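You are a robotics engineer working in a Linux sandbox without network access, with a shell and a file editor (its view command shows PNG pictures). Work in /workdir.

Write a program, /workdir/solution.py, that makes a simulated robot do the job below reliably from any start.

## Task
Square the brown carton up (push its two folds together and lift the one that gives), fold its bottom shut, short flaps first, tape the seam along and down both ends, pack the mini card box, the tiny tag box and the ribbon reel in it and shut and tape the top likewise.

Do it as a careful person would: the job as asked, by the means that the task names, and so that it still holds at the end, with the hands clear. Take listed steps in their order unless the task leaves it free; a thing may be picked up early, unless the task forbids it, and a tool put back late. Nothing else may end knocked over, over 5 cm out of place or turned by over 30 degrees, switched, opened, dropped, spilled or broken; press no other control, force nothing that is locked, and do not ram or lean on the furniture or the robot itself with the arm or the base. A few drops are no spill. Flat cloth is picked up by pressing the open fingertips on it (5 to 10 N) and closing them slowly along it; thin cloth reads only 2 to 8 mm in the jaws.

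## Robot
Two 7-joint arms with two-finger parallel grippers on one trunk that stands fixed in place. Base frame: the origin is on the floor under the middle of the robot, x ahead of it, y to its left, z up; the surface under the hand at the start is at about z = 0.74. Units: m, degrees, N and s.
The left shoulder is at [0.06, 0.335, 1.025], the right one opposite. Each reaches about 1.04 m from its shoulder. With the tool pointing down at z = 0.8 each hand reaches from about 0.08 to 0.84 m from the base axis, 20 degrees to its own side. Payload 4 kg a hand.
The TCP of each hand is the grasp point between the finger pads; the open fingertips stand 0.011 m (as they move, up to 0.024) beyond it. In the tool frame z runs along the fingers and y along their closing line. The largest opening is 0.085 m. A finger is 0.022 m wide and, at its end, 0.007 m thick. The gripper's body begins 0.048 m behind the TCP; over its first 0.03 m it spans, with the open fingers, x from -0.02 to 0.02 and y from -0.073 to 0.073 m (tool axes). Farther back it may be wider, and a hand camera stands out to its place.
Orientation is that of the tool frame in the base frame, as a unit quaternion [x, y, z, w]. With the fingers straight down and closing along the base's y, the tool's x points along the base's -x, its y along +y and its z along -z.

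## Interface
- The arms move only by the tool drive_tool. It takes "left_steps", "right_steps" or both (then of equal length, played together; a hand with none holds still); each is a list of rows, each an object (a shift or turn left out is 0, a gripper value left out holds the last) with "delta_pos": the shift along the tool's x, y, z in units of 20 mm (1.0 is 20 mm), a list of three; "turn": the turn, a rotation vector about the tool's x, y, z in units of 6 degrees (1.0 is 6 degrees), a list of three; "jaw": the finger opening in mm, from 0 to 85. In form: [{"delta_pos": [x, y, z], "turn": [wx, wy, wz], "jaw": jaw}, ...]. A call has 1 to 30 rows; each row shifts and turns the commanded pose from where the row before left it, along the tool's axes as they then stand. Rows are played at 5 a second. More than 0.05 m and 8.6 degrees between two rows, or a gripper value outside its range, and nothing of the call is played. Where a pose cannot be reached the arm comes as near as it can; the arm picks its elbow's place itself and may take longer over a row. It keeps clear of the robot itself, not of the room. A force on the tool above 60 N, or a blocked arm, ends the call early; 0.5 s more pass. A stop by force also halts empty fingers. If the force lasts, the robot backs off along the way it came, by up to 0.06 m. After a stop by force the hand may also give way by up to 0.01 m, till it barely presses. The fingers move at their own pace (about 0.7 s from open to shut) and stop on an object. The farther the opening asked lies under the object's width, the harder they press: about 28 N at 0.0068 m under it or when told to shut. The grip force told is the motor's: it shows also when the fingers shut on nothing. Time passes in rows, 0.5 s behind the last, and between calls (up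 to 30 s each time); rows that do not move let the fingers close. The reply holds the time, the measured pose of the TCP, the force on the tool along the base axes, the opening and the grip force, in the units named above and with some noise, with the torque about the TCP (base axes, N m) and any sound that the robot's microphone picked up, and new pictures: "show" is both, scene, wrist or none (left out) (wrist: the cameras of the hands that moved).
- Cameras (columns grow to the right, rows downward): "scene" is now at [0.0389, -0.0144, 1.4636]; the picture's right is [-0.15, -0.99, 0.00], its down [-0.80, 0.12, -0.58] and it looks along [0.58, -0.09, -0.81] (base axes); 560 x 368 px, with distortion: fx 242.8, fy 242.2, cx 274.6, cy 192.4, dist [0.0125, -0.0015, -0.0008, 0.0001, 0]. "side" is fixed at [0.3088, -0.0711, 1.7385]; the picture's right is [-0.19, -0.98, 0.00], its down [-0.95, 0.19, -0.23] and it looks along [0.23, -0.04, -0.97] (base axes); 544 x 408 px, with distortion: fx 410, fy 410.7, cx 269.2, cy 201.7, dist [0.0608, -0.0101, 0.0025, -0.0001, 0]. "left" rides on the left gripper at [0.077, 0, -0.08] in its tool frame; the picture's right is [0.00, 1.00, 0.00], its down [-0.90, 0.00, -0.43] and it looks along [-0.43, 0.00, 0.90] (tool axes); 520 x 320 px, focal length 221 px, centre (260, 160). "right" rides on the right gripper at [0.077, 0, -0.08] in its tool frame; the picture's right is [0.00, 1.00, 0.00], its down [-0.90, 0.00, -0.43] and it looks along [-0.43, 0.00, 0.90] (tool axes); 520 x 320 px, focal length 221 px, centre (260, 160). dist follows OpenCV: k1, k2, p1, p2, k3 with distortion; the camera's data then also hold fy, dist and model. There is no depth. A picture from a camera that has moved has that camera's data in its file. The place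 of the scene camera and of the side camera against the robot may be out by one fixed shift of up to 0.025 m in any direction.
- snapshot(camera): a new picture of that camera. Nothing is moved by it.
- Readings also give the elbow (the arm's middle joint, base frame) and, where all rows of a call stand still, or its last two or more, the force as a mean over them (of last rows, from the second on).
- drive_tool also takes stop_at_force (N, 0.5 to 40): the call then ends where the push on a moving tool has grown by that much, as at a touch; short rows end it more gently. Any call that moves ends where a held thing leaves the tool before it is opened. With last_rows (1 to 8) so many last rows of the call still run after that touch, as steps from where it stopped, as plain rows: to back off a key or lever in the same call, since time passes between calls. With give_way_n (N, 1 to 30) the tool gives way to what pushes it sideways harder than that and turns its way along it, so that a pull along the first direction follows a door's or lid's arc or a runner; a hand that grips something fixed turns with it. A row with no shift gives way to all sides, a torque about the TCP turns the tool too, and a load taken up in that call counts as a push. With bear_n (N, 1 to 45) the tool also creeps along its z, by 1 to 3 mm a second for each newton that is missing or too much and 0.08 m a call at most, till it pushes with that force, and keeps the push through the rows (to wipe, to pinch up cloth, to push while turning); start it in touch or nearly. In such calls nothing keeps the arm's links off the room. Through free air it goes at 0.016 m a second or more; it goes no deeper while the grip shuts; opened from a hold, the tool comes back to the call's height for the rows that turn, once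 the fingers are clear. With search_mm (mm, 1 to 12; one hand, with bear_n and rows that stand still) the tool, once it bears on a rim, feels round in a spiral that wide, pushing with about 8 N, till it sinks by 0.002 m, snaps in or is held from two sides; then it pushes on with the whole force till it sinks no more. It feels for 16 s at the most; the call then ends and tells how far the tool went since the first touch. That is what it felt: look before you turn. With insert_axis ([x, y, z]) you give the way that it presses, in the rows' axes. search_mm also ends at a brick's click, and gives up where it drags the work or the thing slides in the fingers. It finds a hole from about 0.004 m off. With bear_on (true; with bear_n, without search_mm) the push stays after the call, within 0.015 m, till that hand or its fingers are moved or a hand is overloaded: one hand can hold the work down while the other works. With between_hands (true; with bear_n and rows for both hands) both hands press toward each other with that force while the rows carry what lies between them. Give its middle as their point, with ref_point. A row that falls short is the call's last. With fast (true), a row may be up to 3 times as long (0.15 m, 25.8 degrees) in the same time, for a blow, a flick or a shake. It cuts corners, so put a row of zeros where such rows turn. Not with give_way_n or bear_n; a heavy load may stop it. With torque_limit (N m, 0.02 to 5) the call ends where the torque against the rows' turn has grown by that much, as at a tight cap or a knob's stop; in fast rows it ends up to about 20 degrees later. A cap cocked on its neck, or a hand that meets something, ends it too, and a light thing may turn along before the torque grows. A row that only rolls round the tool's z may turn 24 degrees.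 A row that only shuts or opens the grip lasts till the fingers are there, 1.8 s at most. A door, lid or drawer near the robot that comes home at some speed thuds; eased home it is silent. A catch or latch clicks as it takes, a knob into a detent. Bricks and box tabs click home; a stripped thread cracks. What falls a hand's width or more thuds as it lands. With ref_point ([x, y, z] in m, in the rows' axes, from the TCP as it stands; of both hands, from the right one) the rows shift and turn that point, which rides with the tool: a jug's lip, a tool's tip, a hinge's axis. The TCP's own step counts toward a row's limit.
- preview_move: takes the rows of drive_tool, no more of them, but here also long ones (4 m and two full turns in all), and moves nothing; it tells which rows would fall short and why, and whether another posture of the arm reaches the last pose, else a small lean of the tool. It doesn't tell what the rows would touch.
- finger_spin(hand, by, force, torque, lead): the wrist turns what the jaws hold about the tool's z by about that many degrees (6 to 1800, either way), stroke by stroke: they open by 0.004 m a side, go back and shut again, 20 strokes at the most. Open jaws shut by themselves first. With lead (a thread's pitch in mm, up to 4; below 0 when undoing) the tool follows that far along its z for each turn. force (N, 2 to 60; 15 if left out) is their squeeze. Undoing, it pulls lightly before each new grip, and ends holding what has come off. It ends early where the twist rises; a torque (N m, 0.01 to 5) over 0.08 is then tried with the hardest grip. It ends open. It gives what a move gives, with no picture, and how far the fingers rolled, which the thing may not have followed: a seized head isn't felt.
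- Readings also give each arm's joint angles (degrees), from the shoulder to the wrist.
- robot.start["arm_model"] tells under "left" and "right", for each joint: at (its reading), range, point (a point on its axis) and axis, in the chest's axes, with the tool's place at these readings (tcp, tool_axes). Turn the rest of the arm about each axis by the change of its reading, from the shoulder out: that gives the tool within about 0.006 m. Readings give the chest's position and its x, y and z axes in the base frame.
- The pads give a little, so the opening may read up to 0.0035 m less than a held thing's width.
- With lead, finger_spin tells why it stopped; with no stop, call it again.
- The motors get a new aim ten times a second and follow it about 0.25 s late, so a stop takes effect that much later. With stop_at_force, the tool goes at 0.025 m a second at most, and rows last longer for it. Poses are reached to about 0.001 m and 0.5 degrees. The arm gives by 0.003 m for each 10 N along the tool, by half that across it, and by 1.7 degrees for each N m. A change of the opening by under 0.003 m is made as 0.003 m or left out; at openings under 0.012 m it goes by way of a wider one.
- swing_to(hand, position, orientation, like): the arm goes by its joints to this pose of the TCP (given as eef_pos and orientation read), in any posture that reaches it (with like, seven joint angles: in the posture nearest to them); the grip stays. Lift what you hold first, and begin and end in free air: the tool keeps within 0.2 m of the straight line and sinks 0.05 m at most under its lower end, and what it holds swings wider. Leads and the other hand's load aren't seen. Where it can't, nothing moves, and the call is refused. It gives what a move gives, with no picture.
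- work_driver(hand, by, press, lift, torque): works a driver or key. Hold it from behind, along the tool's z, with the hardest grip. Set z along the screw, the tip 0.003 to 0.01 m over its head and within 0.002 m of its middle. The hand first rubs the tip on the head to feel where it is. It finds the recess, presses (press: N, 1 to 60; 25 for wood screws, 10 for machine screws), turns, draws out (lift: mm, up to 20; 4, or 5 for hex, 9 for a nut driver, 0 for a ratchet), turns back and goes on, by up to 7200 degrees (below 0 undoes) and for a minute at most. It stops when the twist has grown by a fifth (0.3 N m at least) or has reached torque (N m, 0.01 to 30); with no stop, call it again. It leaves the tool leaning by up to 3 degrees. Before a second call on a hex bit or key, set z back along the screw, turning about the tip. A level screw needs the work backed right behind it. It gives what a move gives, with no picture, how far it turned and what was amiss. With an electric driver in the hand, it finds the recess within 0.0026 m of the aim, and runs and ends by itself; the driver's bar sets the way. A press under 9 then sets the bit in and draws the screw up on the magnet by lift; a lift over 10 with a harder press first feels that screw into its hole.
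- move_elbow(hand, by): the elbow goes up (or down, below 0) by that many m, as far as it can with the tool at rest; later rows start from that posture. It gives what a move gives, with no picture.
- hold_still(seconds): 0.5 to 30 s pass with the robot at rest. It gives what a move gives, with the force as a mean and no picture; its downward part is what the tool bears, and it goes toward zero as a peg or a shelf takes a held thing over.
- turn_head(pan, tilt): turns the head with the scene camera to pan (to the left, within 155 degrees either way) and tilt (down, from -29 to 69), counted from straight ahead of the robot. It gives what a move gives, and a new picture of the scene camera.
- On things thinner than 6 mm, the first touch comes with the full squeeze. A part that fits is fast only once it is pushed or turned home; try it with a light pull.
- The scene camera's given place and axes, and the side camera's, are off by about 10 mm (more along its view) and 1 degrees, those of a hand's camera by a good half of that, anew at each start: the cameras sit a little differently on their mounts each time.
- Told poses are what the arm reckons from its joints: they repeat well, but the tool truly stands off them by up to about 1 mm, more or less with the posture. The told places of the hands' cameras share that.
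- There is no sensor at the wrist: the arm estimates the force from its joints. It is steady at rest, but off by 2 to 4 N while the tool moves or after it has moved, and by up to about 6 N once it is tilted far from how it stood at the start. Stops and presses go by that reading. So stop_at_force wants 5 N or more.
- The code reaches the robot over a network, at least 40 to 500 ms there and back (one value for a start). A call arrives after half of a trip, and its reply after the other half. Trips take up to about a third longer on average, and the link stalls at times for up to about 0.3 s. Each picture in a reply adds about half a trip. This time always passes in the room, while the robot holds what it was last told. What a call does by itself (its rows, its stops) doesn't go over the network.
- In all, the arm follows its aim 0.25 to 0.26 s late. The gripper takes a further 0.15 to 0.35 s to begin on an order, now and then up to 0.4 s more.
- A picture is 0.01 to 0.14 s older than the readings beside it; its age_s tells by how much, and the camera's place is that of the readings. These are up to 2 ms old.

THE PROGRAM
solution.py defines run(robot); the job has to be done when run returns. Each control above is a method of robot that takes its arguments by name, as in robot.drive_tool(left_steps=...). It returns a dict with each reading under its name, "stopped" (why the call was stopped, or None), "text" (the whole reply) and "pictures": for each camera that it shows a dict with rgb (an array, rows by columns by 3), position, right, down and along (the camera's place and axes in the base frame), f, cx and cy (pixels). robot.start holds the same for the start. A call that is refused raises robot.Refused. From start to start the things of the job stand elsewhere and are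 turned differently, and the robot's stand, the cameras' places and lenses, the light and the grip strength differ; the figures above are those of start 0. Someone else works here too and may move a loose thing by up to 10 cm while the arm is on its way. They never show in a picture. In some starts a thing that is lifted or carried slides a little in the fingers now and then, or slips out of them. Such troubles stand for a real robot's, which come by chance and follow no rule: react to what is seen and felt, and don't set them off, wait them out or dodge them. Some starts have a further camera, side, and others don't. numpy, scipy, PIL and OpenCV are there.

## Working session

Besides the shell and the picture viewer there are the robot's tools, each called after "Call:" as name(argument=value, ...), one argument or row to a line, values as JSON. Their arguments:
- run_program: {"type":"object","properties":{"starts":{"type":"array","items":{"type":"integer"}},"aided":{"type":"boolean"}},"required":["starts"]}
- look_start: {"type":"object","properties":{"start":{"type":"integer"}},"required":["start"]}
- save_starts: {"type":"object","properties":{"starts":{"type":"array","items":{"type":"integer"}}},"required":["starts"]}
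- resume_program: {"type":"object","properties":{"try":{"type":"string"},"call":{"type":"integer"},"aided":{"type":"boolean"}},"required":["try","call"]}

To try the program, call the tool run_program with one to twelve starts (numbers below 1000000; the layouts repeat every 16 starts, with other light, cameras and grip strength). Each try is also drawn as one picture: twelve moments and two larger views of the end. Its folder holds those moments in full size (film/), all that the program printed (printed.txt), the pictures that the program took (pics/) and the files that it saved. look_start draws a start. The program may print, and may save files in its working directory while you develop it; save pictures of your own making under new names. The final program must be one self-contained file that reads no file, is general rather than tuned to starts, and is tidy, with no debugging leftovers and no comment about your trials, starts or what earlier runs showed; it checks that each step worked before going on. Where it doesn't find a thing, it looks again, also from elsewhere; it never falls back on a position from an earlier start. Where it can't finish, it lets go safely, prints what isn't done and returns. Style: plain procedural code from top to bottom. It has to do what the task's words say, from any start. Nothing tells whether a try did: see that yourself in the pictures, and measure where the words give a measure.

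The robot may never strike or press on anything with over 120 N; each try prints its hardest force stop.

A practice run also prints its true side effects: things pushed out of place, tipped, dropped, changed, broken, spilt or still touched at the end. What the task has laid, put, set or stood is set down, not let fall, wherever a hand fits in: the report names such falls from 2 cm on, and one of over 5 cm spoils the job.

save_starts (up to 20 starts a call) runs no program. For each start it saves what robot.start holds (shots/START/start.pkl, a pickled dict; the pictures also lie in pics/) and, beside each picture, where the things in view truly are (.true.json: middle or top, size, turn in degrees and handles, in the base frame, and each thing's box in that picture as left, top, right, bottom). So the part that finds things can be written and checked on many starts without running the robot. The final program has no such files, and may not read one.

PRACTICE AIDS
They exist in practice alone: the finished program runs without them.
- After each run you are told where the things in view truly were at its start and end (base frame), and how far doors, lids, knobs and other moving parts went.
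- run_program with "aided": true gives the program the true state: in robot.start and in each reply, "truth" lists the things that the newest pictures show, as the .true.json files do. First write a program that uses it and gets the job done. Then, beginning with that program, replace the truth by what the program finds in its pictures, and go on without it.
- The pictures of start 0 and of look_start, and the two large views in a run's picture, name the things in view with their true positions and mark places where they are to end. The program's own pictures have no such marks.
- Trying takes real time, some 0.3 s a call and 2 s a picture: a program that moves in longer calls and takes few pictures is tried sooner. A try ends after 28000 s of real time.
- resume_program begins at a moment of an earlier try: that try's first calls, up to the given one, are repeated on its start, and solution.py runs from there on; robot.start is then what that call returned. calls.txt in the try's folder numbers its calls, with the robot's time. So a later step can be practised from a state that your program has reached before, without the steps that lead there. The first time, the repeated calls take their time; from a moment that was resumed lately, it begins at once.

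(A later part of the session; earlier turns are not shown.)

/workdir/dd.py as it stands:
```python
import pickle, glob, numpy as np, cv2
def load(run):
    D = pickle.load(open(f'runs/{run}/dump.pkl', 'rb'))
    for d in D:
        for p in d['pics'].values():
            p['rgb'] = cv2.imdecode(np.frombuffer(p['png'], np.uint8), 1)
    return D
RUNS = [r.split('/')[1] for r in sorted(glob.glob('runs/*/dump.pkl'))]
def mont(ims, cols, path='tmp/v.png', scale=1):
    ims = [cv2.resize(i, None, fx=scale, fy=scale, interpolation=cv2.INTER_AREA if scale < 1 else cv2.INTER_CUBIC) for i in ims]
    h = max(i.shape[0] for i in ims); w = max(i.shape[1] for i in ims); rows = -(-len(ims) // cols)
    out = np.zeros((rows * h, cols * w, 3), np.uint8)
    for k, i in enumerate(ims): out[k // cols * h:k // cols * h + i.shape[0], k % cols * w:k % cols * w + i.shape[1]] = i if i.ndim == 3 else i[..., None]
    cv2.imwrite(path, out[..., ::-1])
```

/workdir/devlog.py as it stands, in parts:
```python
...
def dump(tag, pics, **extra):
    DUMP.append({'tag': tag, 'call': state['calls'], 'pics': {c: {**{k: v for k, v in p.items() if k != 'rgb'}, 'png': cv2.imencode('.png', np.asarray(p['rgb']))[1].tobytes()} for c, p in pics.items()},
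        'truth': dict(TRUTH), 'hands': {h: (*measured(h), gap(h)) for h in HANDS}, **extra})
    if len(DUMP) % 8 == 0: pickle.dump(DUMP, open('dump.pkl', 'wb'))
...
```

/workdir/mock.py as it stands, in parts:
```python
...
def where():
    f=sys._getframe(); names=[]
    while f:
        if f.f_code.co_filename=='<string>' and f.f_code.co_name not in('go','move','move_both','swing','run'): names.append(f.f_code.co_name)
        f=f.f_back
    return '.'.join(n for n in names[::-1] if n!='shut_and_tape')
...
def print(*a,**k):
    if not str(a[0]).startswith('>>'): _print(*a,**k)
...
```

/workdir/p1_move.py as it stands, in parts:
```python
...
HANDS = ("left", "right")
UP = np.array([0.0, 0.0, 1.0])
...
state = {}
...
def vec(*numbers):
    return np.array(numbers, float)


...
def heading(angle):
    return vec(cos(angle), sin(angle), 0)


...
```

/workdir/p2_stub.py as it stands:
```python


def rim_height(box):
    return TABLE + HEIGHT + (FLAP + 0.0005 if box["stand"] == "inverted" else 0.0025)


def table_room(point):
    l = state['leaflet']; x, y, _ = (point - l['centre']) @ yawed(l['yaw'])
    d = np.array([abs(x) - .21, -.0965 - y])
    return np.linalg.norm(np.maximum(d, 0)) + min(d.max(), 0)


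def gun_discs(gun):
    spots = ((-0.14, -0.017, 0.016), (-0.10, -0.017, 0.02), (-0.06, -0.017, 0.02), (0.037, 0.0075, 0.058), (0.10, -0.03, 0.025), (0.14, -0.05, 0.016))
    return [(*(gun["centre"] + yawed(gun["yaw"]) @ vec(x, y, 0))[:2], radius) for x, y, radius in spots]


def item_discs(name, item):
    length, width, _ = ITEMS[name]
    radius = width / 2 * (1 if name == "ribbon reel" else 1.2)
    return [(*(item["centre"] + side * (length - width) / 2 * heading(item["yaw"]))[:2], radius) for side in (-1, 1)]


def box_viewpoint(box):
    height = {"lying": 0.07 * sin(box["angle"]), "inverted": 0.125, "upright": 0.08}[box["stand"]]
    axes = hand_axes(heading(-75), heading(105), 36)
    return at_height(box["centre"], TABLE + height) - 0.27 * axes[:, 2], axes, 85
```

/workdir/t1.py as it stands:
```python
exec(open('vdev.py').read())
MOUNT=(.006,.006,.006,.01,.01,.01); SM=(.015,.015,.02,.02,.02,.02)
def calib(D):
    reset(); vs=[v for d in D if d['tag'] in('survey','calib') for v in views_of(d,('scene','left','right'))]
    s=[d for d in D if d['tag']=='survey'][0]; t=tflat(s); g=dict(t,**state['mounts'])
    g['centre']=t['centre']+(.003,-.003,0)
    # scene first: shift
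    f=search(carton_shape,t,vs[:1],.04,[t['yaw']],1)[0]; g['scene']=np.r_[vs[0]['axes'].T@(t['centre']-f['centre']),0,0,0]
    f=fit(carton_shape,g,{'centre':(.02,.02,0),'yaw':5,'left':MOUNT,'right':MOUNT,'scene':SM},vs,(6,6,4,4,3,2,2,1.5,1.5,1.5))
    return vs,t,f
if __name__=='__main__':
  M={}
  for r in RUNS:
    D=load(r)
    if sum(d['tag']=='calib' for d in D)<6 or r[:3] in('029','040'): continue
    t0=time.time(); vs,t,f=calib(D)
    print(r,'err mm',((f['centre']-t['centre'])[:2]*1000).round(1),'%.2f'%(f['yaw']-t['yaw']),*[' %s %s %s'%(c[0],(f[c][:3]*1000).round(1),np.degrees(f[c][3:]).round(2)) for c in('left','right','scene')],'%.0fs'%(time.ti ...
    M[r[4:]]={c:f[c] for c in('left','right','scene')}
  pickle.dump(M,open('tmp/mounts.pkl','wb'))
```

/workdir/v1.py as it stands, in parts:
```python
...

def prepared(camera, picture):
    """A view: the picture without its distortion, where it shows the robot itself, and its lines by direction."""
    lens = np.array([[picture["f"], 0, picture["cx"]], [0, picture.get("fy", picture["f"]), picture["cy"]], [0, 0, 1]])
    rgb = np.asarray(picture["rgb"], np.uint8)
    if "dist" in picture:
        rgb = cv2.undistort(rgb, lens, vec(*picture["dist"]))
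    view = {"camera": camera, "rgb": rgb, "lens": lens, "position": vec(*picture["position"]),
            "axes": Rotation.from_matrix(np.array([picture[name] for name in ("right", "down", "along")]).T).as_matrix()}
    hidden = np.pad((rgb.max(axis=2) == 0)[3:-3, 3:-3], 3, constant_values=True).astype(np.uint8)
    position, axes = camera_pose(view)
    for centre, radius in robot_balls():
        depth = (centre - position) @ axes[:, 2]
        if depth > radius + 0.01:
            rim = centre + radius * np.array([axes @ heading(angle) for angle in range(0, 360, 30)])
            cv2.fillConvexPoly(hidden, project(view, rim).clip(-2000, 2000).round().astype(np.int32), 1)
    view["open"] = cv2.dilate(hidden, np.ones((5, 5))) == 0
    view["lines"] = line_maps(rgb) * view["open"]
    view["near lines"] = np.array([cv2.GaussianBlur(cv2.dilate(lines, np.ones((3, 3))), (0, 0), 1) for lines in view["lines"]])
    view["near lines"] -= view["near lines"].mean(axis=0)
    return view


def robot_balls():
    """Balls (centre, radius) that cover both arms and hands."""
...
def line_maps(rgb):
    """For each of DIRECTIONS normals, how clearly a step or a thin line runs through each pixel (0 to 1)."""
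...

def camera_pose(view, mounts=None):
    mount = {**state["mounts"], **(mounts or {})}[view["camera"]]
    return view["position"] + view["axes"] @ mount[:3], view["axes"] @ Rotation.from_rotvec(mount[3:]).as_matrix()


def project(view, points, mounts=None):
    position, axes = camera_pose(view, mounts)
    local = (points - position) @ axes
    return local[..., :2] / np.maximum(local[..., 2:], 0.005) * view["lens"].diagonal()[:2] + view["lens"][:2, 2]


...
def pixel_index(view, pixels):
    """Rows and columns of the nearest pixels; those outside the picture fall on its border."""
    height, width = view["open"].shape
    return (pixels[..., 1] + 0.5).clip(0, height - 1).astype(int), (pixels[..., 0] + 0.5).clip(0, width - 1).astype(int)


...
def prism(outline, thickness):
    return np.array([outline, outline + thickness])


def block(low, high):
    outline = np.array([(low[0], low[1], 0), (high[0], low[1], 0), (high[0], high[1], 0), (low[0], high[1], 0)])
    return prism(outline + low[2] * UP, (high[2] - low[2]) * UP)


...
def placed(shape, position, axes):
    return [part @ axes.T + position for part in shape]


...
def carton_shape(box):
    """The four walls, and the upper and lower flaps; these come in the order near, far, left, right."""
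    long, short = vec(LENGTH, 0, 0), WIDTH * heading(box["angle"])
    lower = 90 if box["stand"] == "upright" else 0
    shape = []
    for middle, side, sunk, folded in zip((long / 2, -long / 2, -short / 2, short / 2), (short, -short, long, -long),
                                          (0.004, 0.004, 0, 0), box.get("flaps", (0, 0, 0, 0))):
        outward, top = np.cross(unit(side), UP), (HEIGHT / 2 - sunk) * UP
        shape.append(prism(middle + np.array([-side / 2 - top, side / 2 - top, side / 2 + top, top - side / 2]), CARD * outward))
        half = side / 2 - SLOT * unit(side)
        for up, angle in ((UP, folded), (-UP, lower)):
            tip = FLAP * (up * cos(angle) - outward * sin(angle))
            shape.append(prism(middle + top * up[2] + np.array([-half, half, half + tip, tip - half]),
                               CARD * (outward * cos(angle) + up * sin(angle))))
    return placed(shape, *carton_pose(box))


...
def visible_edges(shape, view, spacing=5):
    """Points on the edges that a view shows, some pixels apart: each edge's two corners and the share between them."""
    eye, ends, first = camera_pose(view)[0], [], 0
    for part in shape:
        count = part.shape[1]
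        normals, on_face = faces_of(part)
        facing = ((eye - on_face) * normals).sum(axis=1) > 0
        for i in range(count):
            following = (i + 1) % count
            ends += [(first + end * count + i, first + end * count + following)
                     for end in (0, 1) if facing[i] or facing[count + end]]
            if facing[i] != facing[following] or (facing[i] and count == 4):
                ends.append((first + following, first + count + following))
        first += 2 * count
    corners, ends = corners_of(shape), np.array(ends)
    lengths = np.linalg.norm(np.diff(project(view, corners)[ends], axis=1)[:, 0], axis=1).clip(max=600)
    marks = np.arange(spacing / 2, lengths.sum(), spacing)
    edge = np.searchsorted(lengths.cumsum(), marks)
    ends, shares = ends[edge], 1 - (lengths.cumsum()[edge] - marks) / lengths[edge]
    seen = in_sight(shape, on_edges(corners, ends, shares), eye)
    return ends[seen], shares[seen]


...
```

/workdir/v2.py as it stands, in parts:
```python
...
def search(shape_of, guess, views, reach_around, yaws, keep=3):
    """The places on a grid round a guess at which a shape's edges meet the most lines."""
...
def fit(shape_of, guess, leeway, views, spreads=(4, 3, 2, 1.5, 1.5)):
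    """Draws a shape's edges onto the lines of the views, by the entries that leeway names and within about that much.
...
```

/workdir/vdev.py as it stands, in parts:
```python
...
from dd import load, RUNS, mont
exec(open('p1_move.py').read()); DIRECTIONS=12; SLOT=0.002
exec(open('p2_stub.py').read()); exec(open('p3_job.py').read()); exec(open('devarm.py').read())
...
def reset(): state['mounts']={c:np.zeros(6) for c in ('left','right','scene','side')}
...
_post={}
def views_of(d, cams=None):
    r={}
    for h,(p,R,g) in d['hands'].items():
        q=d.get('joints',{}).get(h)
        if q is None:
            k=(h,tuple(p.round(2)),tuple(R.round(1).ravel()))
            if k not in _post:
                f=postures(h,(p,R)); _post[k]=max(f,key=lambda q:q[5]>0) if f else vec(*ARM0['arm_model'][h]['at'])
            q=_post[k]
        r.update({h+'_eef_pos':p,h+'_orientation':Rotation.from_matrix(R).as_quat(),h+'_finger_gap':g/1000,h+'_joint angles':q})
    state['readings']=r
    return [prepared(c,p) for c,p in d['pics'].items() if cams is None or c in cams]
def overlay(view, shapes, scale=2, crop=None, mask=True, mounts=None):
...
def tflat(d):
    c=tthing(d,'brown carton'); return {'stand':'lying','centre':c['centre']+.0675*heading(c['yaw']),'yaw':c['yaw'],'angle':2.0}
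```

View /workdir/tmp/v.png

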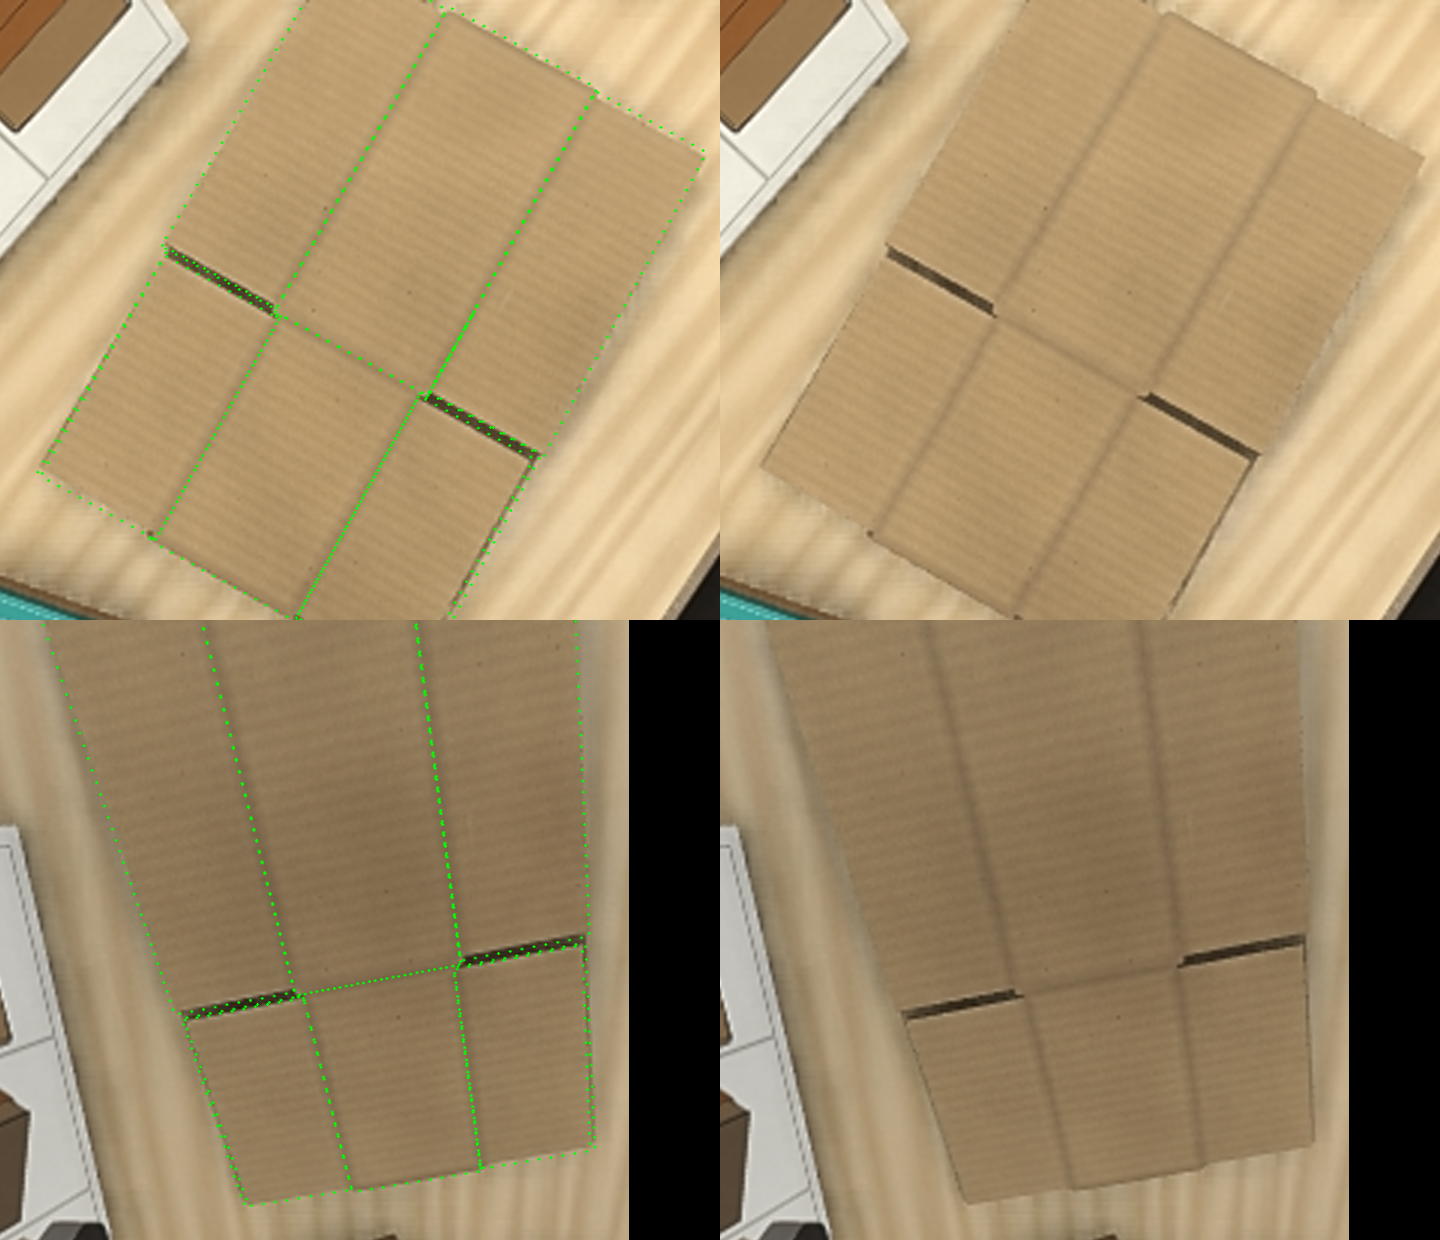

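```bash
cd /workdir; python3 - <<'E'
exec(open('t1.py').read().split("if __name__")[0])
acc=0; wsum=0
X,Y=np.meshgrid(np.arange(-180,180.1,.5)/1000,np.arange(-130,130.1,.5)/1000)
for r in ('038_start103','038_start104','038_start105','038_start102','030_start0','043_start106'):
    D=load(r); vs,t,f=calib(D); state['mounts']={c:f[c] for c in state['mounts']}
    Z=np.where(X<-.0275,.7470+(X+.1625)*.035,.7517)
    P=f['centre']+X[...,None]*heading(f['yaw'])+Y[...,None]*heading(f['yaw']+90)+Z[...,None]*UP
    for v in vs[1:]:
        p=project(v,P).astype(np.float32); im=cv2.remap(v['rgb'].astype(np.float32),p[...,0],p[...,1],cv2.INTER_CUBIC); w=v['open'][pixel_index(v,p)][...,None]*1.
        m=np.median(im[(w[...,0]>0)&(abs(X)<.15)&(abs(Y)<.1)],axis=0); acc=acc+w*im/m; wsum=wsum+w
A=acc/np.maximum(wsum,1); g=A.mean(2)
mont([(A*140).clip(0,255).astype(np.uint8)],1,scale=1.6)
def prof(p,ax,lo,hi): 
    k=(ax>=lo)&(ax<=hi); print(' '.join('%.0f:%.2f'%(a*1000,b) for a,b in zip(ax[k][::2],p[k][::2])))
x=X[0]; y=Y[:,0]
for name,rows in (('wall',abs(y)<.035),('flap',(abs(y)>.055)&(abs(y)<.1))):
    p=g[rows].mean(0); print(name); prof(p,x,-.168,-.155); prof(p,x,-.034,-.018); prof(p,x,.153,.168)
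for name,cols in (('short',(x>-.15)&(x<-.04)),('long',(x>0)&(x<.15))):
    p=g[:,cols].mean(1); print(name); prof(p,y,-.119,-.105); prof(p,y,-.052,-.038); prof(p,y,.038,.052); prof(p,y,.105,.119)
E
```

```text
wall
-168:1.22 -167:1.21 -166:1.20 -165:1.19 -164:1.18 -163:1.11 -162:0.97 -161:0.91 -160:0.92 -159:0.93 -158:0.95 -157:0.98 -156:1.00 -155:1.02
-34:0.98 -33:0.98 -32:0.97 -31:0.95 -30:0.92 -29:0.89 -28:0.89 -27:0.90 -26:0.92 -25:0.94 -24:0.95 -23:0.96 -22:0.97 -21:0.98 -20:1.00 -19:1.00 -18:1.00
153:1.06 154:1.07 155:1.07 156:1.07 157:1.06 158:1.04 159:1.02 160:1.01 161:1.03 162:1.09 163:1.19 164:1.27 165:1.30 166:1.31 167:1.32 168:1.32
flap
-168:1.22 -167:1.20 -166:1.19 -165:1.17 -164:1.16 -163:1.14 -162:1.13 -161:1.09 -160:1.09 -159:1.06 -158:1.02 -157:1.01 -156:1.01 -155:1.01
-34:1.02 -33:1.05 -32:1.05 -31:0.91 -30:0.69 -29:0.53 -28:0.44 -27:0.41 -26:0.46 -25:0.66 -24:0.88 -23:1.00 -22:1.03 -21:1.02 -20:1.00 -19:0.99 -18:0.99
153:1.09 154:1.09 155:1.09 156:1.09 157:1.10 158:1.12 159:1.17 160:1.21 161:1.24 162:1.26 163:1.27 164:1.27 165:1.28 166:1.28 167:1.29 168:1.29
short
-119:1.17 -118:1.15 -117:1.13 -116:1.09 -115:1.02 -114:0.99 -113:0.98 -112:0.93 -111:0.84 -110:0.82 -109:0.93 -108:0.97 -107:1.00 -106:1.00 -105:1.00
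-52:0.95 -51:0.95 -50:0.95 -49:0.96 -48:0.96 -47:0.95 -46:0.94 -45:0.93 -44:0.91 -43:0.89 -42:0.88 -41:0.89 -40:0.90 -39:0.92 -38:0.93
38:0.97 39:0.94 40:0.92 41:0.91 42:0.91 43:0.92 44:0.94 45:0.96 46:0.98 47:0.99 48:1.00 49:1.01 50:1.00 51:1.00 52:1.00
105:1.03 106:1.03 107:1.03 108:1.04 109:1.06 110:1.08 111:1.12 112:1.18 113:1.22 114:1.24 115:1.25 116:1.26 117:1.27 118:1.28 119:1.28
long
-119:1.01 -118:0.99 -117:0.97 -116:0.94 -115:0.92 -114:0.93 -113:0.97 -112:0.99 -111:1.00 -110:1.01 -109:1.00 -108:1.00 -107:0.99 -106:0.99 -105:0.99
-52:1.02 -51:1.01 -50:1.00 -49:0.98 -48:0.96 -47:0.94 -46:0.93 -45:0.93 -44:0.94 -43:0.96 -42:0.98 -41:1.00 -40:1.02 -39:1.02 -38:1.03
38:1.06 39:1.06 40:1.05 41:1.04 42:1.01 43:0.99 44:0.97 45:0.96 46:0.96 47:0.97 48:0.99 49:1.01 50:1.03 51:1.04 52:1.05
105:1.08 106:1.08 107:1.08 108:1.08 109:1.08 110:1.09 111:1.10 112:1.12 113:1.15 114:1.18 115:1.21 116:1.23 117:1.24 118:1.25 119:1.26
```

View /workdir/tmp/v.png

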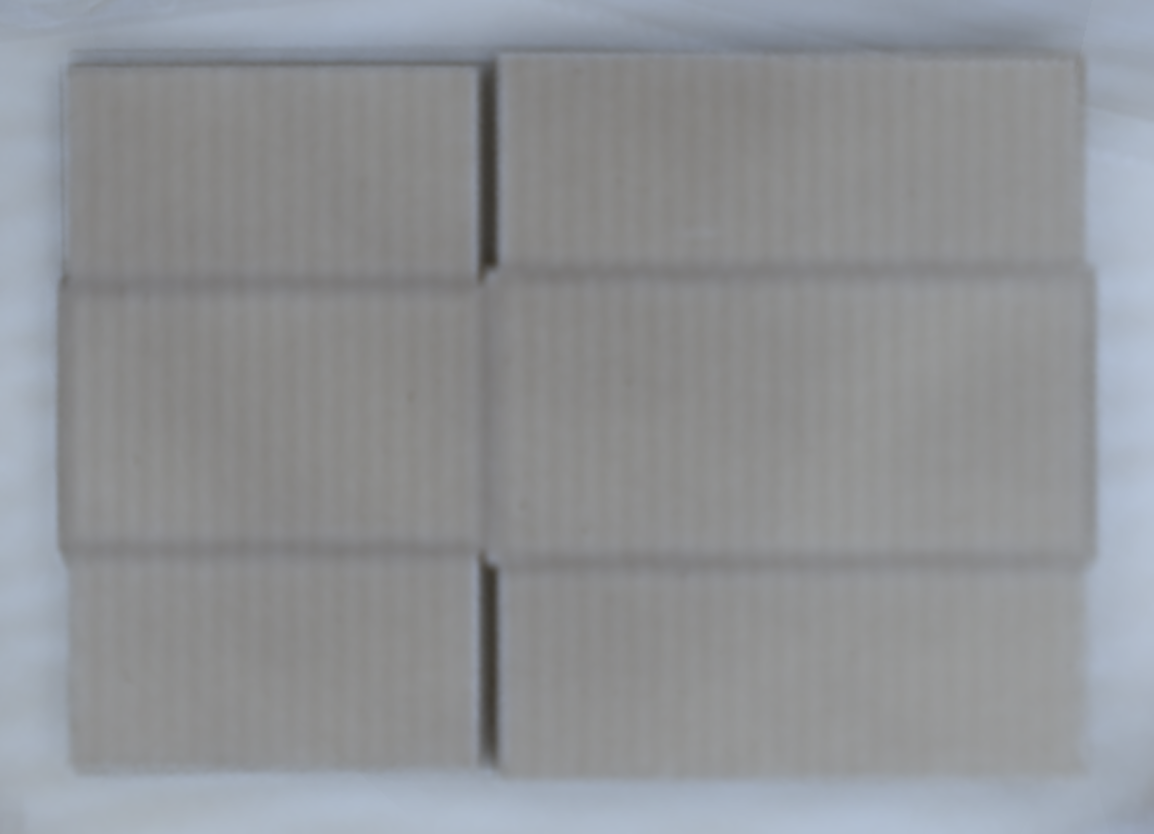

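```bash
cd /workdir; sed -i 's/SLOT=0.002/SLOT=0.003/' vdev.py; sed -i 's/(0.004, 0.004, 0, 0), box.get/(CARD, CARD, 0, 0), box.get/' v1.py; python3 t1.py; python3 - <<'E'
exec(open('vdev.py').read())
for r in ('030_start0','030_start12','043_start101','043_start103','043_start106'):
    t=load(r)[0]['truth']; c=t['brown carton']; 
    a=vec(*t['brown carton back top flap']['centre'])-t['brown carton left top flap']['centre']; b=vec(*t['brown carton back top flap']['centre'])-t['brown carton back bottom flap']['centre']
    print(r,c['yaw'],np.degrees(np.arctan2(b[1],b[0]))-90, t['brown carton back wall']['axis'])
E
```

```text
030_start0 err mm [ 1.  -0.8] 0.78  l [-3.9 -0.9  9.3] [-0.58  0.41 -1.35]  r [1.9 3.4 5.7] [-0.11  0.37 -0.68]  s [  7.4 -29.2  26.4] [ 0.09 -0.13 -0.62] 6s
030_start10 err mm [-0.  -0.9] 0.79  l [3.3 3.8 1.3] [ 0.21  0.14 -0.06]  r [-0.4 -3.9  6.4] [-0.11  0.63 -0.53]  s [13.5  9.4  9.2] [-0.03  0.16  0.23] 6s
030_start12 err mm [-0.4  0.7] -0.65  l [-2.1 -4.1  9.4] [-0.41  0.05 -0.04]  r [-7.2 -1.5  8. ] [-0.41  0.18  0.52]  s [ 9.7 11.7 27.2] [-0.08 -0.29  0.18] 6s
038_start101 err mm [-1.4  1.5] 0.66  l [-1.8 -6.4 -8.2] [ 0.29 -0.31 -0.33]  r [-12.2 -10.3  -2. ] [-0.87  1.33 -0.82]  s [28.   5.4  2.8] [-1.03  0.25 -0.32] 5s
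038_start102 err mm [ 0.4 -0.4] 0.23  l [ 0.3 -1.4 -4.2] [-0.03  1.24 -0.  ]  r [-2.5 -2.8  4.5] [0.19 0.59 0.12]  s [  7.6 -17.5  36.5] [-0.87  0.23 -1.15] 5s
038_start103 err mm [3.1 0. ] 1.45  l [-1.9 -6.2  8.8] [-0.84  0.69 -0.67]  r [-2.5  1.3 10. ] [-0.63  0.62 -1.44]  s [ -2.9 -19.5  14.4] [-0.77  0.24 -0.94] 5s
038_start104 err mm [0.2 0.7] 0.15  l [ 4.2 -0.3 12.9] [-0.03  0.22 -0.66]  r [ 1.9 -2.9  0.5] [-0.46  0.44 -0.54]  s [-17.8 -14.9  46.4] [-1.9   0.15 -0.35] 5s
038_start105 err mm [0.7 0.1] 0.99  l [-0.2 -8.1 -5. ] [-0.18 -0.09 -0.18]  r [-1.5 -1.9  6.7] [-0.    0.56 -0.43]  s [-28.6  19.7  15.7] [-0.    0.13 -1.9 ] 5s
038_start110 err mm [ 1.1 -0.8] -0.47  l [-4.  6.  5.] [-0.58  0.27  0.33]  r [ 1.8 -2.6 -1. ] [-0.58 -0.75  0.59]  s [-8.1  8.5 17.9] [0.58 0.19 0.29] 5s
038_start115 err mm [ 0.2 -0.8] 0.26  l [ 2.5 -0.1  0.7] [-0.45  0.74  0.09]  r [ 5.2 -4.5 15.9] [-0.67 -0.06 -0.8 ]  s [ 7.   5.3 11.1] [0.51 0.52 0.18] 5s
043_start101 err mm [-1.4  1.4] 0.64  l [-1.7 -6.1 -7.8] [ 0.34 -0.34 -0.34]  r [-11.1 -10.5  -1.7] [-0.88  1.22 -0.83]  s [26.8  4.1  4.3] [-1.12  0.33 -0.71] 5s
043_start103 err mm [2.2 0.1] 1.13  l [-2.7 -6.6  8.4] [-0.89  0.71 -0.44]  r [-0.2  1.6 10.1] [-0.55  0.38 -1.65]  s [ -6.6 -15.5  15.4] [-0.54  0.49 -0.91] 5s
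043_start106 err mm [-0.3 -0.4] 1.14  l [-4.3 -5.5 -0.3] [-0.27  0.2  -0.59]  r [ 1.  -1.7 15.5] [-0.39  0.1  -1.05]  s [ 1.1 -7.   4.5] [-0.26  0.24  0.72] 5s
030_start0 -83.0 -83.18564711059025 [-0.99, -0.12, 0.0]
030_start12 -20.0 -20.47227951974193 [-0.35, -0.94, 0.0]
043_start101 -96.0 -96.10277965365579 [-0.99, 0.11, 0.0]
043_start103 -85.0 -84.61068824002659 [-1.0, -0.1, 0.0]
043_start106 -105.0 -104.47029410006587 [-0.97, 0.25, 0.0]
```

```bash
cd /workdir; python3 - <<'E'
exec(open('vdev.py').read())
M=pickle.load(open('tmp/mounts.pkl','rb')); ims=[]
def pads(p,R,g):
    return placed([block((-.011,s*g/2000,-.0265),(.011,s*(g/2000+.007),.011)) for s in(-1,1)],p,R)
for r,k in(('043_start103',1),('043_start106',2)):
    D=load(r); state['mounts']=M[r[4:]]; v=views_of(D[k])[0]; h=v['camera']
    ims+=[overlay(v,[pads(*D[k]['hands'][h])],3.4,(60,170,460,320),False)]
mont(ims,1)
E
```

```text
(no output)
```

View /workdir/tmp/v.png

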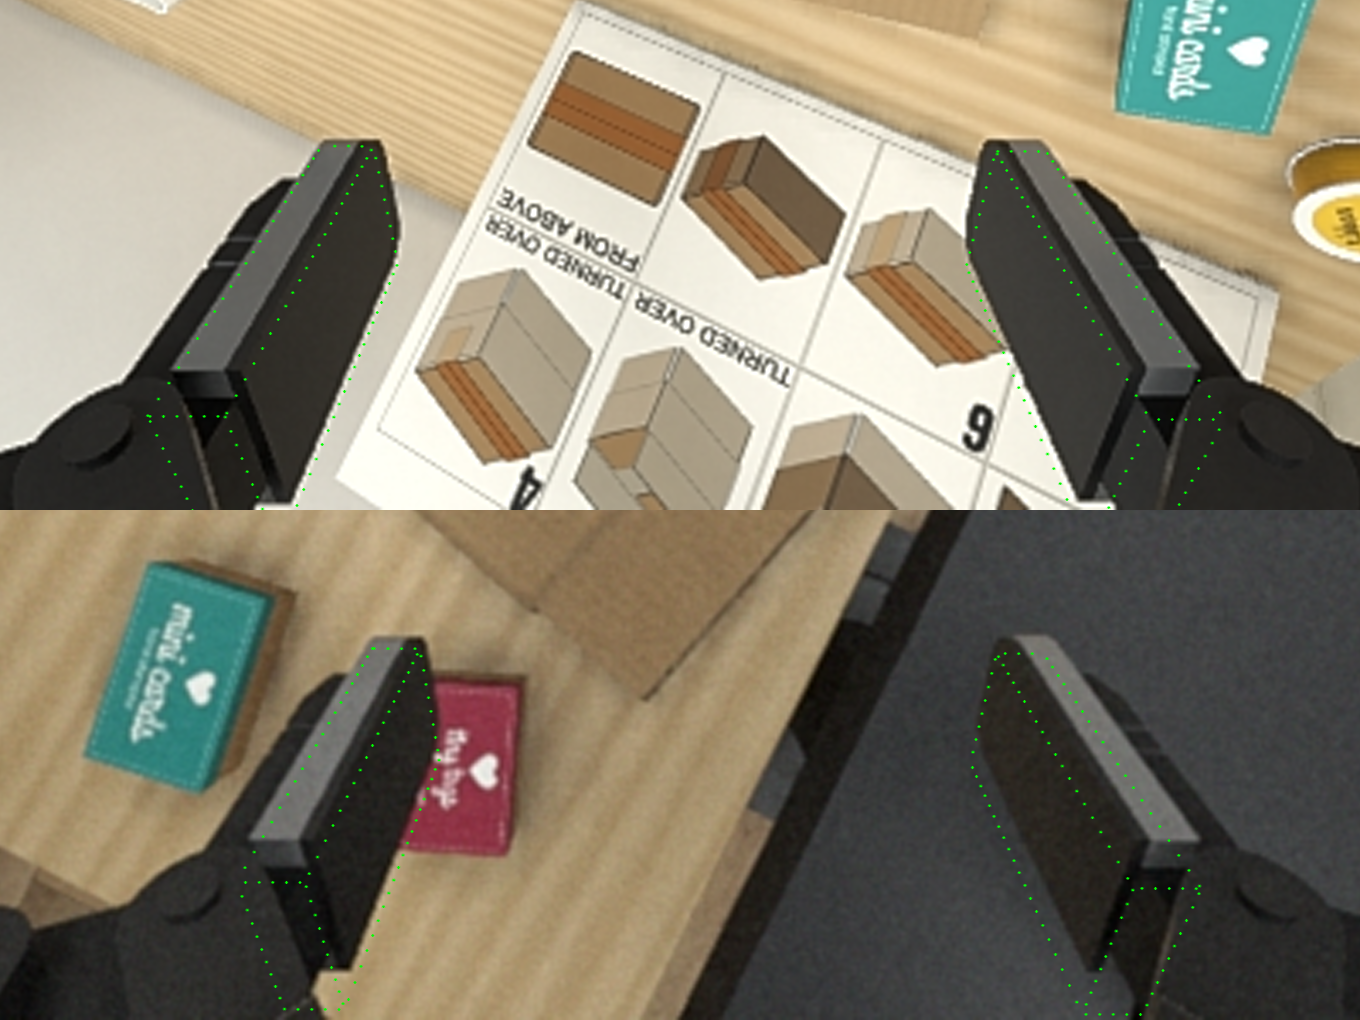

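```bash
cd /workdir; cat > t2.py <<'E'
exec(open('vdev.py').read())
def padshape(p,R,g,t):
    y0,y1,z0,z1,zr=t['geo']
    return placed([b for s in(-1,1) for b in (block((-.011,s*(g/2000+y0),z0),(.011,s*(g/2000+y1),z1)),block((-.011,s*g/2000,zr),(.011,s*(g/2000+y0),.011)))],p,R)
def unmask(v):
    v=dict(v); v['open']=np.ones_like(v['open']); v['open'][292:]=False; v['lines']=line_maps(v['rgb'])*v['open']; return v
M=pickle.load(open('tmp/mounts.pkl','rb')); out=[]; ims=[]
for r in RUNS:
    if r[:3] not in('030','038') and r!='043_start106': continue
    D=load(r); C=[d for d in D if d['tag']=='calib']
    for d in (C[0],C[3]):
        state['mounts']=M[r[4:]]; v=unmask(views_of(d)[0]); h=v['camera']
        so=lambda t: padshape(*d['hands'][h],t)
        g={'geo':vec(.0012,.007,-.0235,.011,-.0235),h:M[r[4:]][h]}
        f=fit(so,g,{h:(.004,.004,.004,.001,.001,.01)},[v],(8,6,4,3))
        f=fit(so,f,{'geo':(.001,.001,.002,.001,.002),h:(.004,.004,.004,.001,.001,.01)},[v],(3,2,2,1.5,1.5))
        e=f[h]-g[h]; print(r,h[0],(f['geo']*1000).round(1),(f[h][:3]*1000).round(1),np.degrees(f[h][3:]).round(2),'diff',(e[:3]*1000).round(1),np.degrees(e[3:]).round(2)); out.append(np.r_[f['geo']*1000,f[h][:3]*1000,np.degrees(f[h][3:]),e[:3]*1000,np.degrees(e[3:])])
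        if len(ims)<2: ims.append(overlay(v,[so(f)],3.4,(60,170,460,320),False,f))
print(np.mean(out,0).round(2)); print(np.std(out,0).round(2)); mont(ims,1)
E
python3 t2.py
```

```text
030_start0 l [  0.8   5.8 -26.4   7.7 -26. ] [-2.8  2.2  8. ] [-0.57  0.34 -0.91] diff [ 1.1  3.2 -1.2] [ 0.01 -0.07  0.44]
030_start0 r [ -0.3   5.1 -26.4  11.2 -25.1] [3.3 5.8 5.2] [-0.13  0.34 -0.08] diff [ 1.5  2.4 -0.5] [-0.03 -0.03  0.61]
030_start10 l [ -0.4   5.1 -25.4  10.5 -25. ] [2.1 6.4 2.1] [0.17 0.15 0.61] diff [-1.1  2.6  0.8] [-0.04  0.02  0.67]
030_start10 r [  0.1   5.2 -27.    7.2 -27.2] [-1.5 -0.8  5.1] [-0.11  0.62  0.33] diff [-1.1  3.1 -1.3] [ 0.   -0.01  0.86]
030_start12 l [  0.1   5.4 -26.3   7.1 -26.5] [-2.3  0.6 10.5] [-0.37  0.01 -0.33] diff [-0.1  4.7  1.1] [ 0.04 -0.04 -0.29]
030_start12 r [  0.    5.5 -26.6  10.6 -25.4] [-7.3  1.1  7. ] [-0.41  0.17 -0.03] diff [-0.   2.6 -1.1] [-0.   -0.01 -0.55]
038_start101 l [ -0.4   5.2 -25.3  11.  -25.1] [-4.4 -1.2 -6.2] [ 0.33 -0.3  -0.03] diff [-2.7  4.8  1.6] [-0.01  0.04  0.31]
038_start101 r [  0.    5.4 -26.6  11.3 -25.5] [-9.6 -4.4 -1.1] [-0.88  1.16 -1.01] diff [1.5 6.1 0.6] [ 0.   -0.06 -0.18]
038_start102 l [ -0.4   5.1 -25.6  10.9 -25.2] [ 0.4  0.4 -3.8] [-0.08  1.23  0.04] diff [0.1 1.8 0.4] [-0.04 -0.01  0.05]
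038_start102 r [  0.    5.2 -27.1  11.2 -27.2] [-0.8 -2.5  1.2] [0.21 0.53 0.09] diff [ 1.7  0.2 -3.4] [ 0.02 -0.05 -0.04]
038_start103 l [  0.1   5.3 -26.8   7.1 -27. ] [-1.5 -2.4  7.4] [-0.85  0.68 -0.13] diff [ 1.2  4.2 -1. ] [ 0.04 -0.03  0.31]
038_start103 r [  0.4   5.6 -26.8   7.3 -26.3] [-2.6  3.7  9. ] [-0.55  0.37 -0.72] diff [-2.4  2.1 -1. ] [ 0.   -0.01  0.93]
038_start104 l [  1.4   6.5 -25.9   8.6 -25.8] [ 2.4 -0.7 12.2] [-0.05  0.24 -0.27] diff [-1.9 -0.4 -0.7] [-0.02  0.02  0.39]
038_start104 r [ -0.3   5.3 -25.7  11.2 -25.3] [1.6 0.9 1.3] [-0.5   0.46  0.13] diff [-0.3  3.8  0.8] [-0.03  0.01  0.67]
038_start105 l [ -0.    5.3 -26.5  11.2 -25.8] [-1.1 -3.6 -5.3] [-0.19 -0.08 -0.06] diff [-1.   4.5 -0.3] [-0.01  0.    0.13]
038_start105 r [  0.1   5.2 -27.    7.  -25.5] [-0.9 -0.4  4.9] [-0.01  0.54 -0.11] diff [ 0.6  1.5 -1.8] [-0.01 -0.02  0.32]
038_start110 l [  1.2   6.1 -26.    8.  -25.9] [-3.9  7.4  2.9] [-0.59  0.27  0.15] diff [ 0.1  1.4 -2.1] [-0.01  0.   -0.19]
038_start110 r [ -0.3   5.3 -25.6  11.1 -25.1] [ 1.2  1.1 -1.4] [-0.61 -0.73  0.36] diff [-0.6  3.7 -0.4] [-0.03  0.02 -0.22]
038_start115 l [ -0.4   5.1 -25.7  11.1 -25.1] [3.4 2.2 0.9] [-0.49  0.74  0.25] diff [0.8 2.3 0.2] [-0.03  0.    0.16]
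038_start115 r [  0.1   5.4 -26.6   6.4 -24. ] [ 5.1 -0.1 15.8] [-0.66 -0.03 -0.47] diff [-0.2  4.5 -0.1] [0.01 0.03 0.33]
043_start106 l [  0.4   5.6 -26.1   7.8 -25.7] [-4.4 -1.1  0.9] [-0.24  0.2  -0.27] diff [-0.1  4.4  1.2] [0.03 0.   0.31]
043_start106 r [  0.1   5.1 -27.2   6.4 -27.3] [-0.9  1.9 12.9] [-0.38  0.09  0.14] diff [-1.9  3.6 -2.6] [ 0.01 -0.01  1.19]
[  0.1    5.41 -26.29   9.18 -25.78  -1.11   0.75   4.07  -0.32   0.32  -0.11  -0.21   3.05  -0.49  -0.    -0.01   0.28]
[0.49 0.34 0.57 1.91 0.82 3.45 2.99 5.79 0.33 0.43 0.39 1.24 1.55 1.26 0.02 0.03 0.42]
```

View /workdir/tmp/v.png

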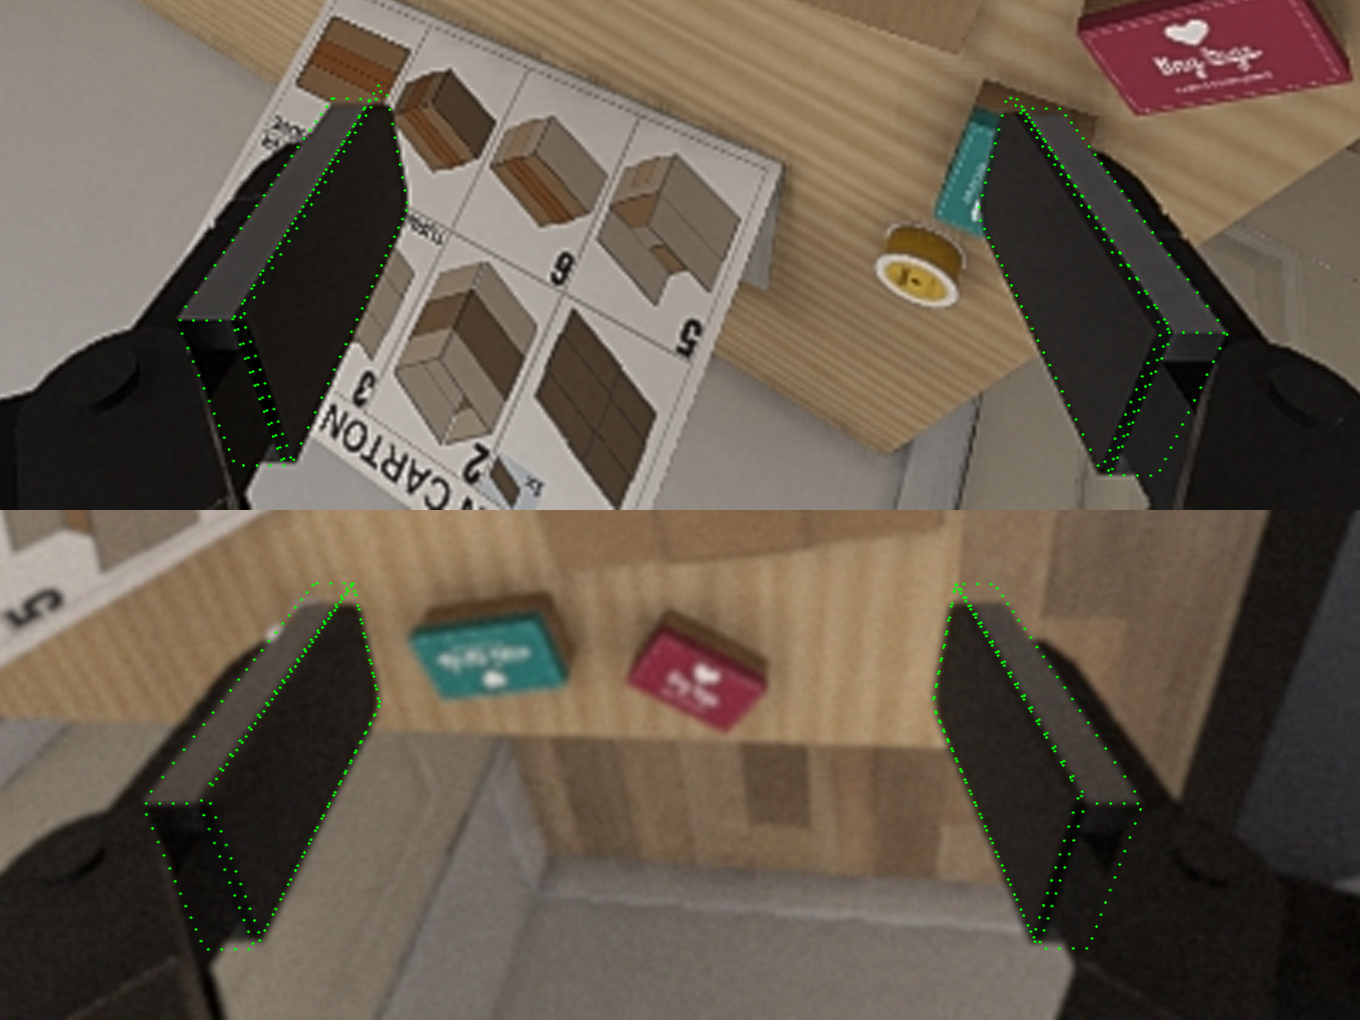

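```bash
cd /workdir; python3 - <<'E'
import re
s=open('v1.py').read()
s=s.replace('''            if facing[i] != facing[following] or (facing[i] and count == 4):''','''            if facing[i] != facing[following] or (facing[i] and normals[i] @ normals[following] < 0.9):''')
s=s.replace('''def camera_pose(view, mounts=None):
    mount = {**state["mounts"], **(mounts or {})}[view["camera"]]
    return view["position"] + view["axes"] @ mount[:3], view["axes"] @ Rotation.from_rotvec(mount[3:]).as_matrix()
''','''def camera_pose(view, mounts=None):
    """Where a camera truly is: the error of its mount is a shift and a turn about the fingers' place in its view."""
    mount = {**state["mounts"], **(mounts or {})}[view["camera"]]
    pivot, axes = vec(0, 0.038, 0.098), view["axes"] @ Rotation.from_rotvec(mount[3:]).as_matrix()
    return view["position"] + view["axes"] @ (mount[:3] + pivot) - axes @ pivot, axes
''')
s=s.replace('def prepared(camera, picture):','def prepared(camera, picture, masked=True):').replace('for centre, radius in robot_balls():','for centre, radius in robot_balls() if masked else ():')
open('v1.py','w').write(s)
s=open('vdev.py').read()
s=s.replace('def views_of(d, cams=None):','def views_of(d, cams=None, **kw):').replace('prepared(c,p)','prepared(c,p,**kw)')
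open('vdev.py','w').write(s)
E
cat > t2.py <<'E'
exec(open('vdev.py').read())
GEO=vec(.0054,-.0262,.0072,.007,.011)
def padshape(p,R,g,geo):
    th,z0,z1,x1,z2=geo
    o=np.array([(-.011,0,z0),(.011,0,z0),(.011,0,z1),(x1,0,z2),(-x1,0,z2),(-.011,0,z1)])
    return placed([prism(o+(0,s*g/2000,0),vec(0,s*th,0)) for s in(-1,1)],p,R)
SM=(.015,.015,.02,.02,.02,.02)
def calib(D,geo=GEO,use=(0,1,2),freegeo=False):
    reset(); s=[d for d in D if d['tag']=='survey'][0]; t=tflat(s); C=[d for d in D if d['tag']=='calib']; C=[C[i+k] for k in(0,3) for i in use]
    vs=views_of(s,('scene',))+[views_of(d)[0] for d in C]; us=[views_of(d,masked=False)[0] for d in C]; G=[]
    f=dict(t,centre=t['centre']+(.003,-.003,0)); n=len(use)
    g=search(carton_shape,t,vs[:1],.04,[t['yaw']],1)[0]; state['mounts']['scene']=np.r_[vs[0]['axes'].T@(t['centre']-g['centre']),0,0,0]
    for rnd,spreads in enumerate(((12,12,8,8,6,4,3,2,1.5),(2,1.5,1.5))):
        for k,h in enumerate(HANDS):
            u=us[k*n]; hand=C[k*n]['hands'][h]; u0=[dict(x,position=u['position'],axes=u['axes']) for x in us[k*n:k*n+n]]
            r=fit(lambda t:padshape(*hand,t['geo']),{'geo':geo,h:state['mounts'][h]},{h:(.004,.004,.006,0,0,.01)},u0,spreads); state['mounts'][h]=r[h]
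            if freegeo and rnd: G.append(fit(lambda t:padshape(*hand,t['geo']),r,{'geo':(.001,.001,.001,.001,0),h:(.004,.004,.006,0,0,.01)},u0,spreads)['geo'])
            if freegeo and rnd and len(IMS)<2: IMS.append(overlay(u,[padshape(*hand,geo)],3.4,(60,170,460,320),False))
        f=fit(carton_shape,{**f,**state['mounts']},{'centre':(.02,.02,0),'yaw':5,'left':(0,0,0,.01,.01,0),'right':(0,0,0,.01,.01,0),'scene':SM},vs,((5,4,3,2,1.5,1.5),(2,1.5,1.5))[rnd])
        state['mounts']={c:f.pop(c) for c in state['mounts']}
    return vs,t,f,G
IMS=[]
if __name__=='__main__':
  M={}; out=[]; GG=[]
  for r in RUNS:
    if r[:3] not in('030','038') and r!='043_start106': continue
    D=load(r); vs,t,f,G=calib(D,freegeo=True); m=state['mounts']; GG+=G
    print(r,'err mm',((f['centre']-t['centre'])[:2]*1000).round(1),'%.2f'%(f['yaw']-t['yaw']),*[' %s %s %s'%(c[0],(m[c][:3]*1000).round(1),np.degrees(m[c][3:]).round(2)) for c in('left','right','scene')],flush=True)
    M[r[4:]]=dict(m); out+=[np.r_[m[c][:3]*1000,np.degrees(m[c][3:])] for c in HANDS]
  print(np.mean(out,0).round(2),np.std(out,0).round(2)); print(np.mean(GG,0)*1000,np.std(GG,0)*1000)
  pickle.dump(M,open('tmp/mounts.pkl','wb')); mont(IMS,1)
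E
python3 t2.py
```

```text
030_start0 err mm [ 0.6 -1. ] -0.17  l [-1.6  3.2  8.7] [ 0.04 -0.09 -0.79]  r [4.3 5.8 4.6] [ 0.12 -0.39  0.42]  s [  3.6 -31.1  26.1] [-0.05  0.26  0.19]
030_start10 err mm [-0.1 -0.7] 0.07  l [2.1 6.1 1. ] [0.66 0.07 0.66]  r [-0.6 -1.2  5.7] [0.27 0.6  0.22]  s [10.7  8.4  9.7] [-0.04  0.49  0.81]
030_start12 err mm [-2.5  0.2] -1.96  l [-2.   0.9 10.5] [ 0.45  0.17 -0.42]  r [-5.7  2.2  4.1] [ 0.08 -1.41  3.14]  s [ 1.1 15.3 28. ] [0.02 0.34 1.25]
038_start101 err mm [-0.7  1.1] 0.57  l [-5.1 -1.9 -7.3] [ 1.2   0.04 -0.09]  r [-7. -3. -2.] [ 0.09  1.12 -1.16]  s [24.3 -1.2  1.1] [-1.58  0.53 -0.08]
038_start102 err mm [ 0.1 -0.1] 0.03  l [ 2.6  0.2 -5. ] [0.18 1.22 0.1 ]  r [ 0.2 -3.4  1.9] [-0.11  0.23  0.2 ]  s [  3.6 -20.4  38.1] [-1.24  0.61 -1.12]
038_start103 err mm [2.8 0.1] 0.60  l [-0.2 -1.5  7.3] [-0.26  0.35  0.02]  r [-1.5  4.4  9.6] [-0.27  0.35 -0.64]  s [-13.6 -21.2  16.2] [-1.02  1.21 -0.55]
038_start104 err mm [0.2 2.3] 2.41  l [0.8 4.  4.9] [ 0.03  2.46 -4.93]  r [2.4 1.6 0.5] [0.1  0.2  0.12]  s [-15.8 -23.9  44.8] [-2.9  -0.38 -2.4 ]
038_start105 err mm [0.4 0.2] 0.62  l [-1.3 -3.7 -5.5] [ 0.57 -0.05 -0.01]  r [ 0.1 -0.9  5.5] [0.1  0.28 0.03]  s [-33.8  19.4  17.6] [-0.03  0.56 -1.63]
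038_start110 err mm [ 0.9 -0.4] -0.14  l [-3.5  9.1  2.9] [-0.34  0.35  0.13]  r [-0.5  2.  -2.6] [ 0.01 -0.46  0.13]  s [-6.5 10.8 19. ] [ 0.79  0.06 -0.02]
038_start115 err mm [ 0.1 -0.8] -0.21  l [ 4.8  2.7 -0.1] [-0.15  0.33  0.6 ]  r [0.7 2.2 3.7] [ 0.37  2.01 -6.34]  s [ 0.3  6.4 13.6] [0.69 1.07 0.52]
043_start106 err mm [-0.8 -1.8] 0.22  l [-4.  -0.5  0.8] [ 0.68  0.24 -0.47]  r [ 0.4  3.1 10.2] [ 0.05 -1.06  2.88]  s [ -0.6 -11.4   5.1] [-0.53  0.66  1.54]
[-0.67  1.43  2.69  0.18  0.3  -0.28] [2.99 3.24 4.98 0.35 0.84 1.96]
[  5.5982 -26.6473   6.2834   7.1788  11.    ] [0.2504 1.0129 0.309  0.4823 0.    ]
```

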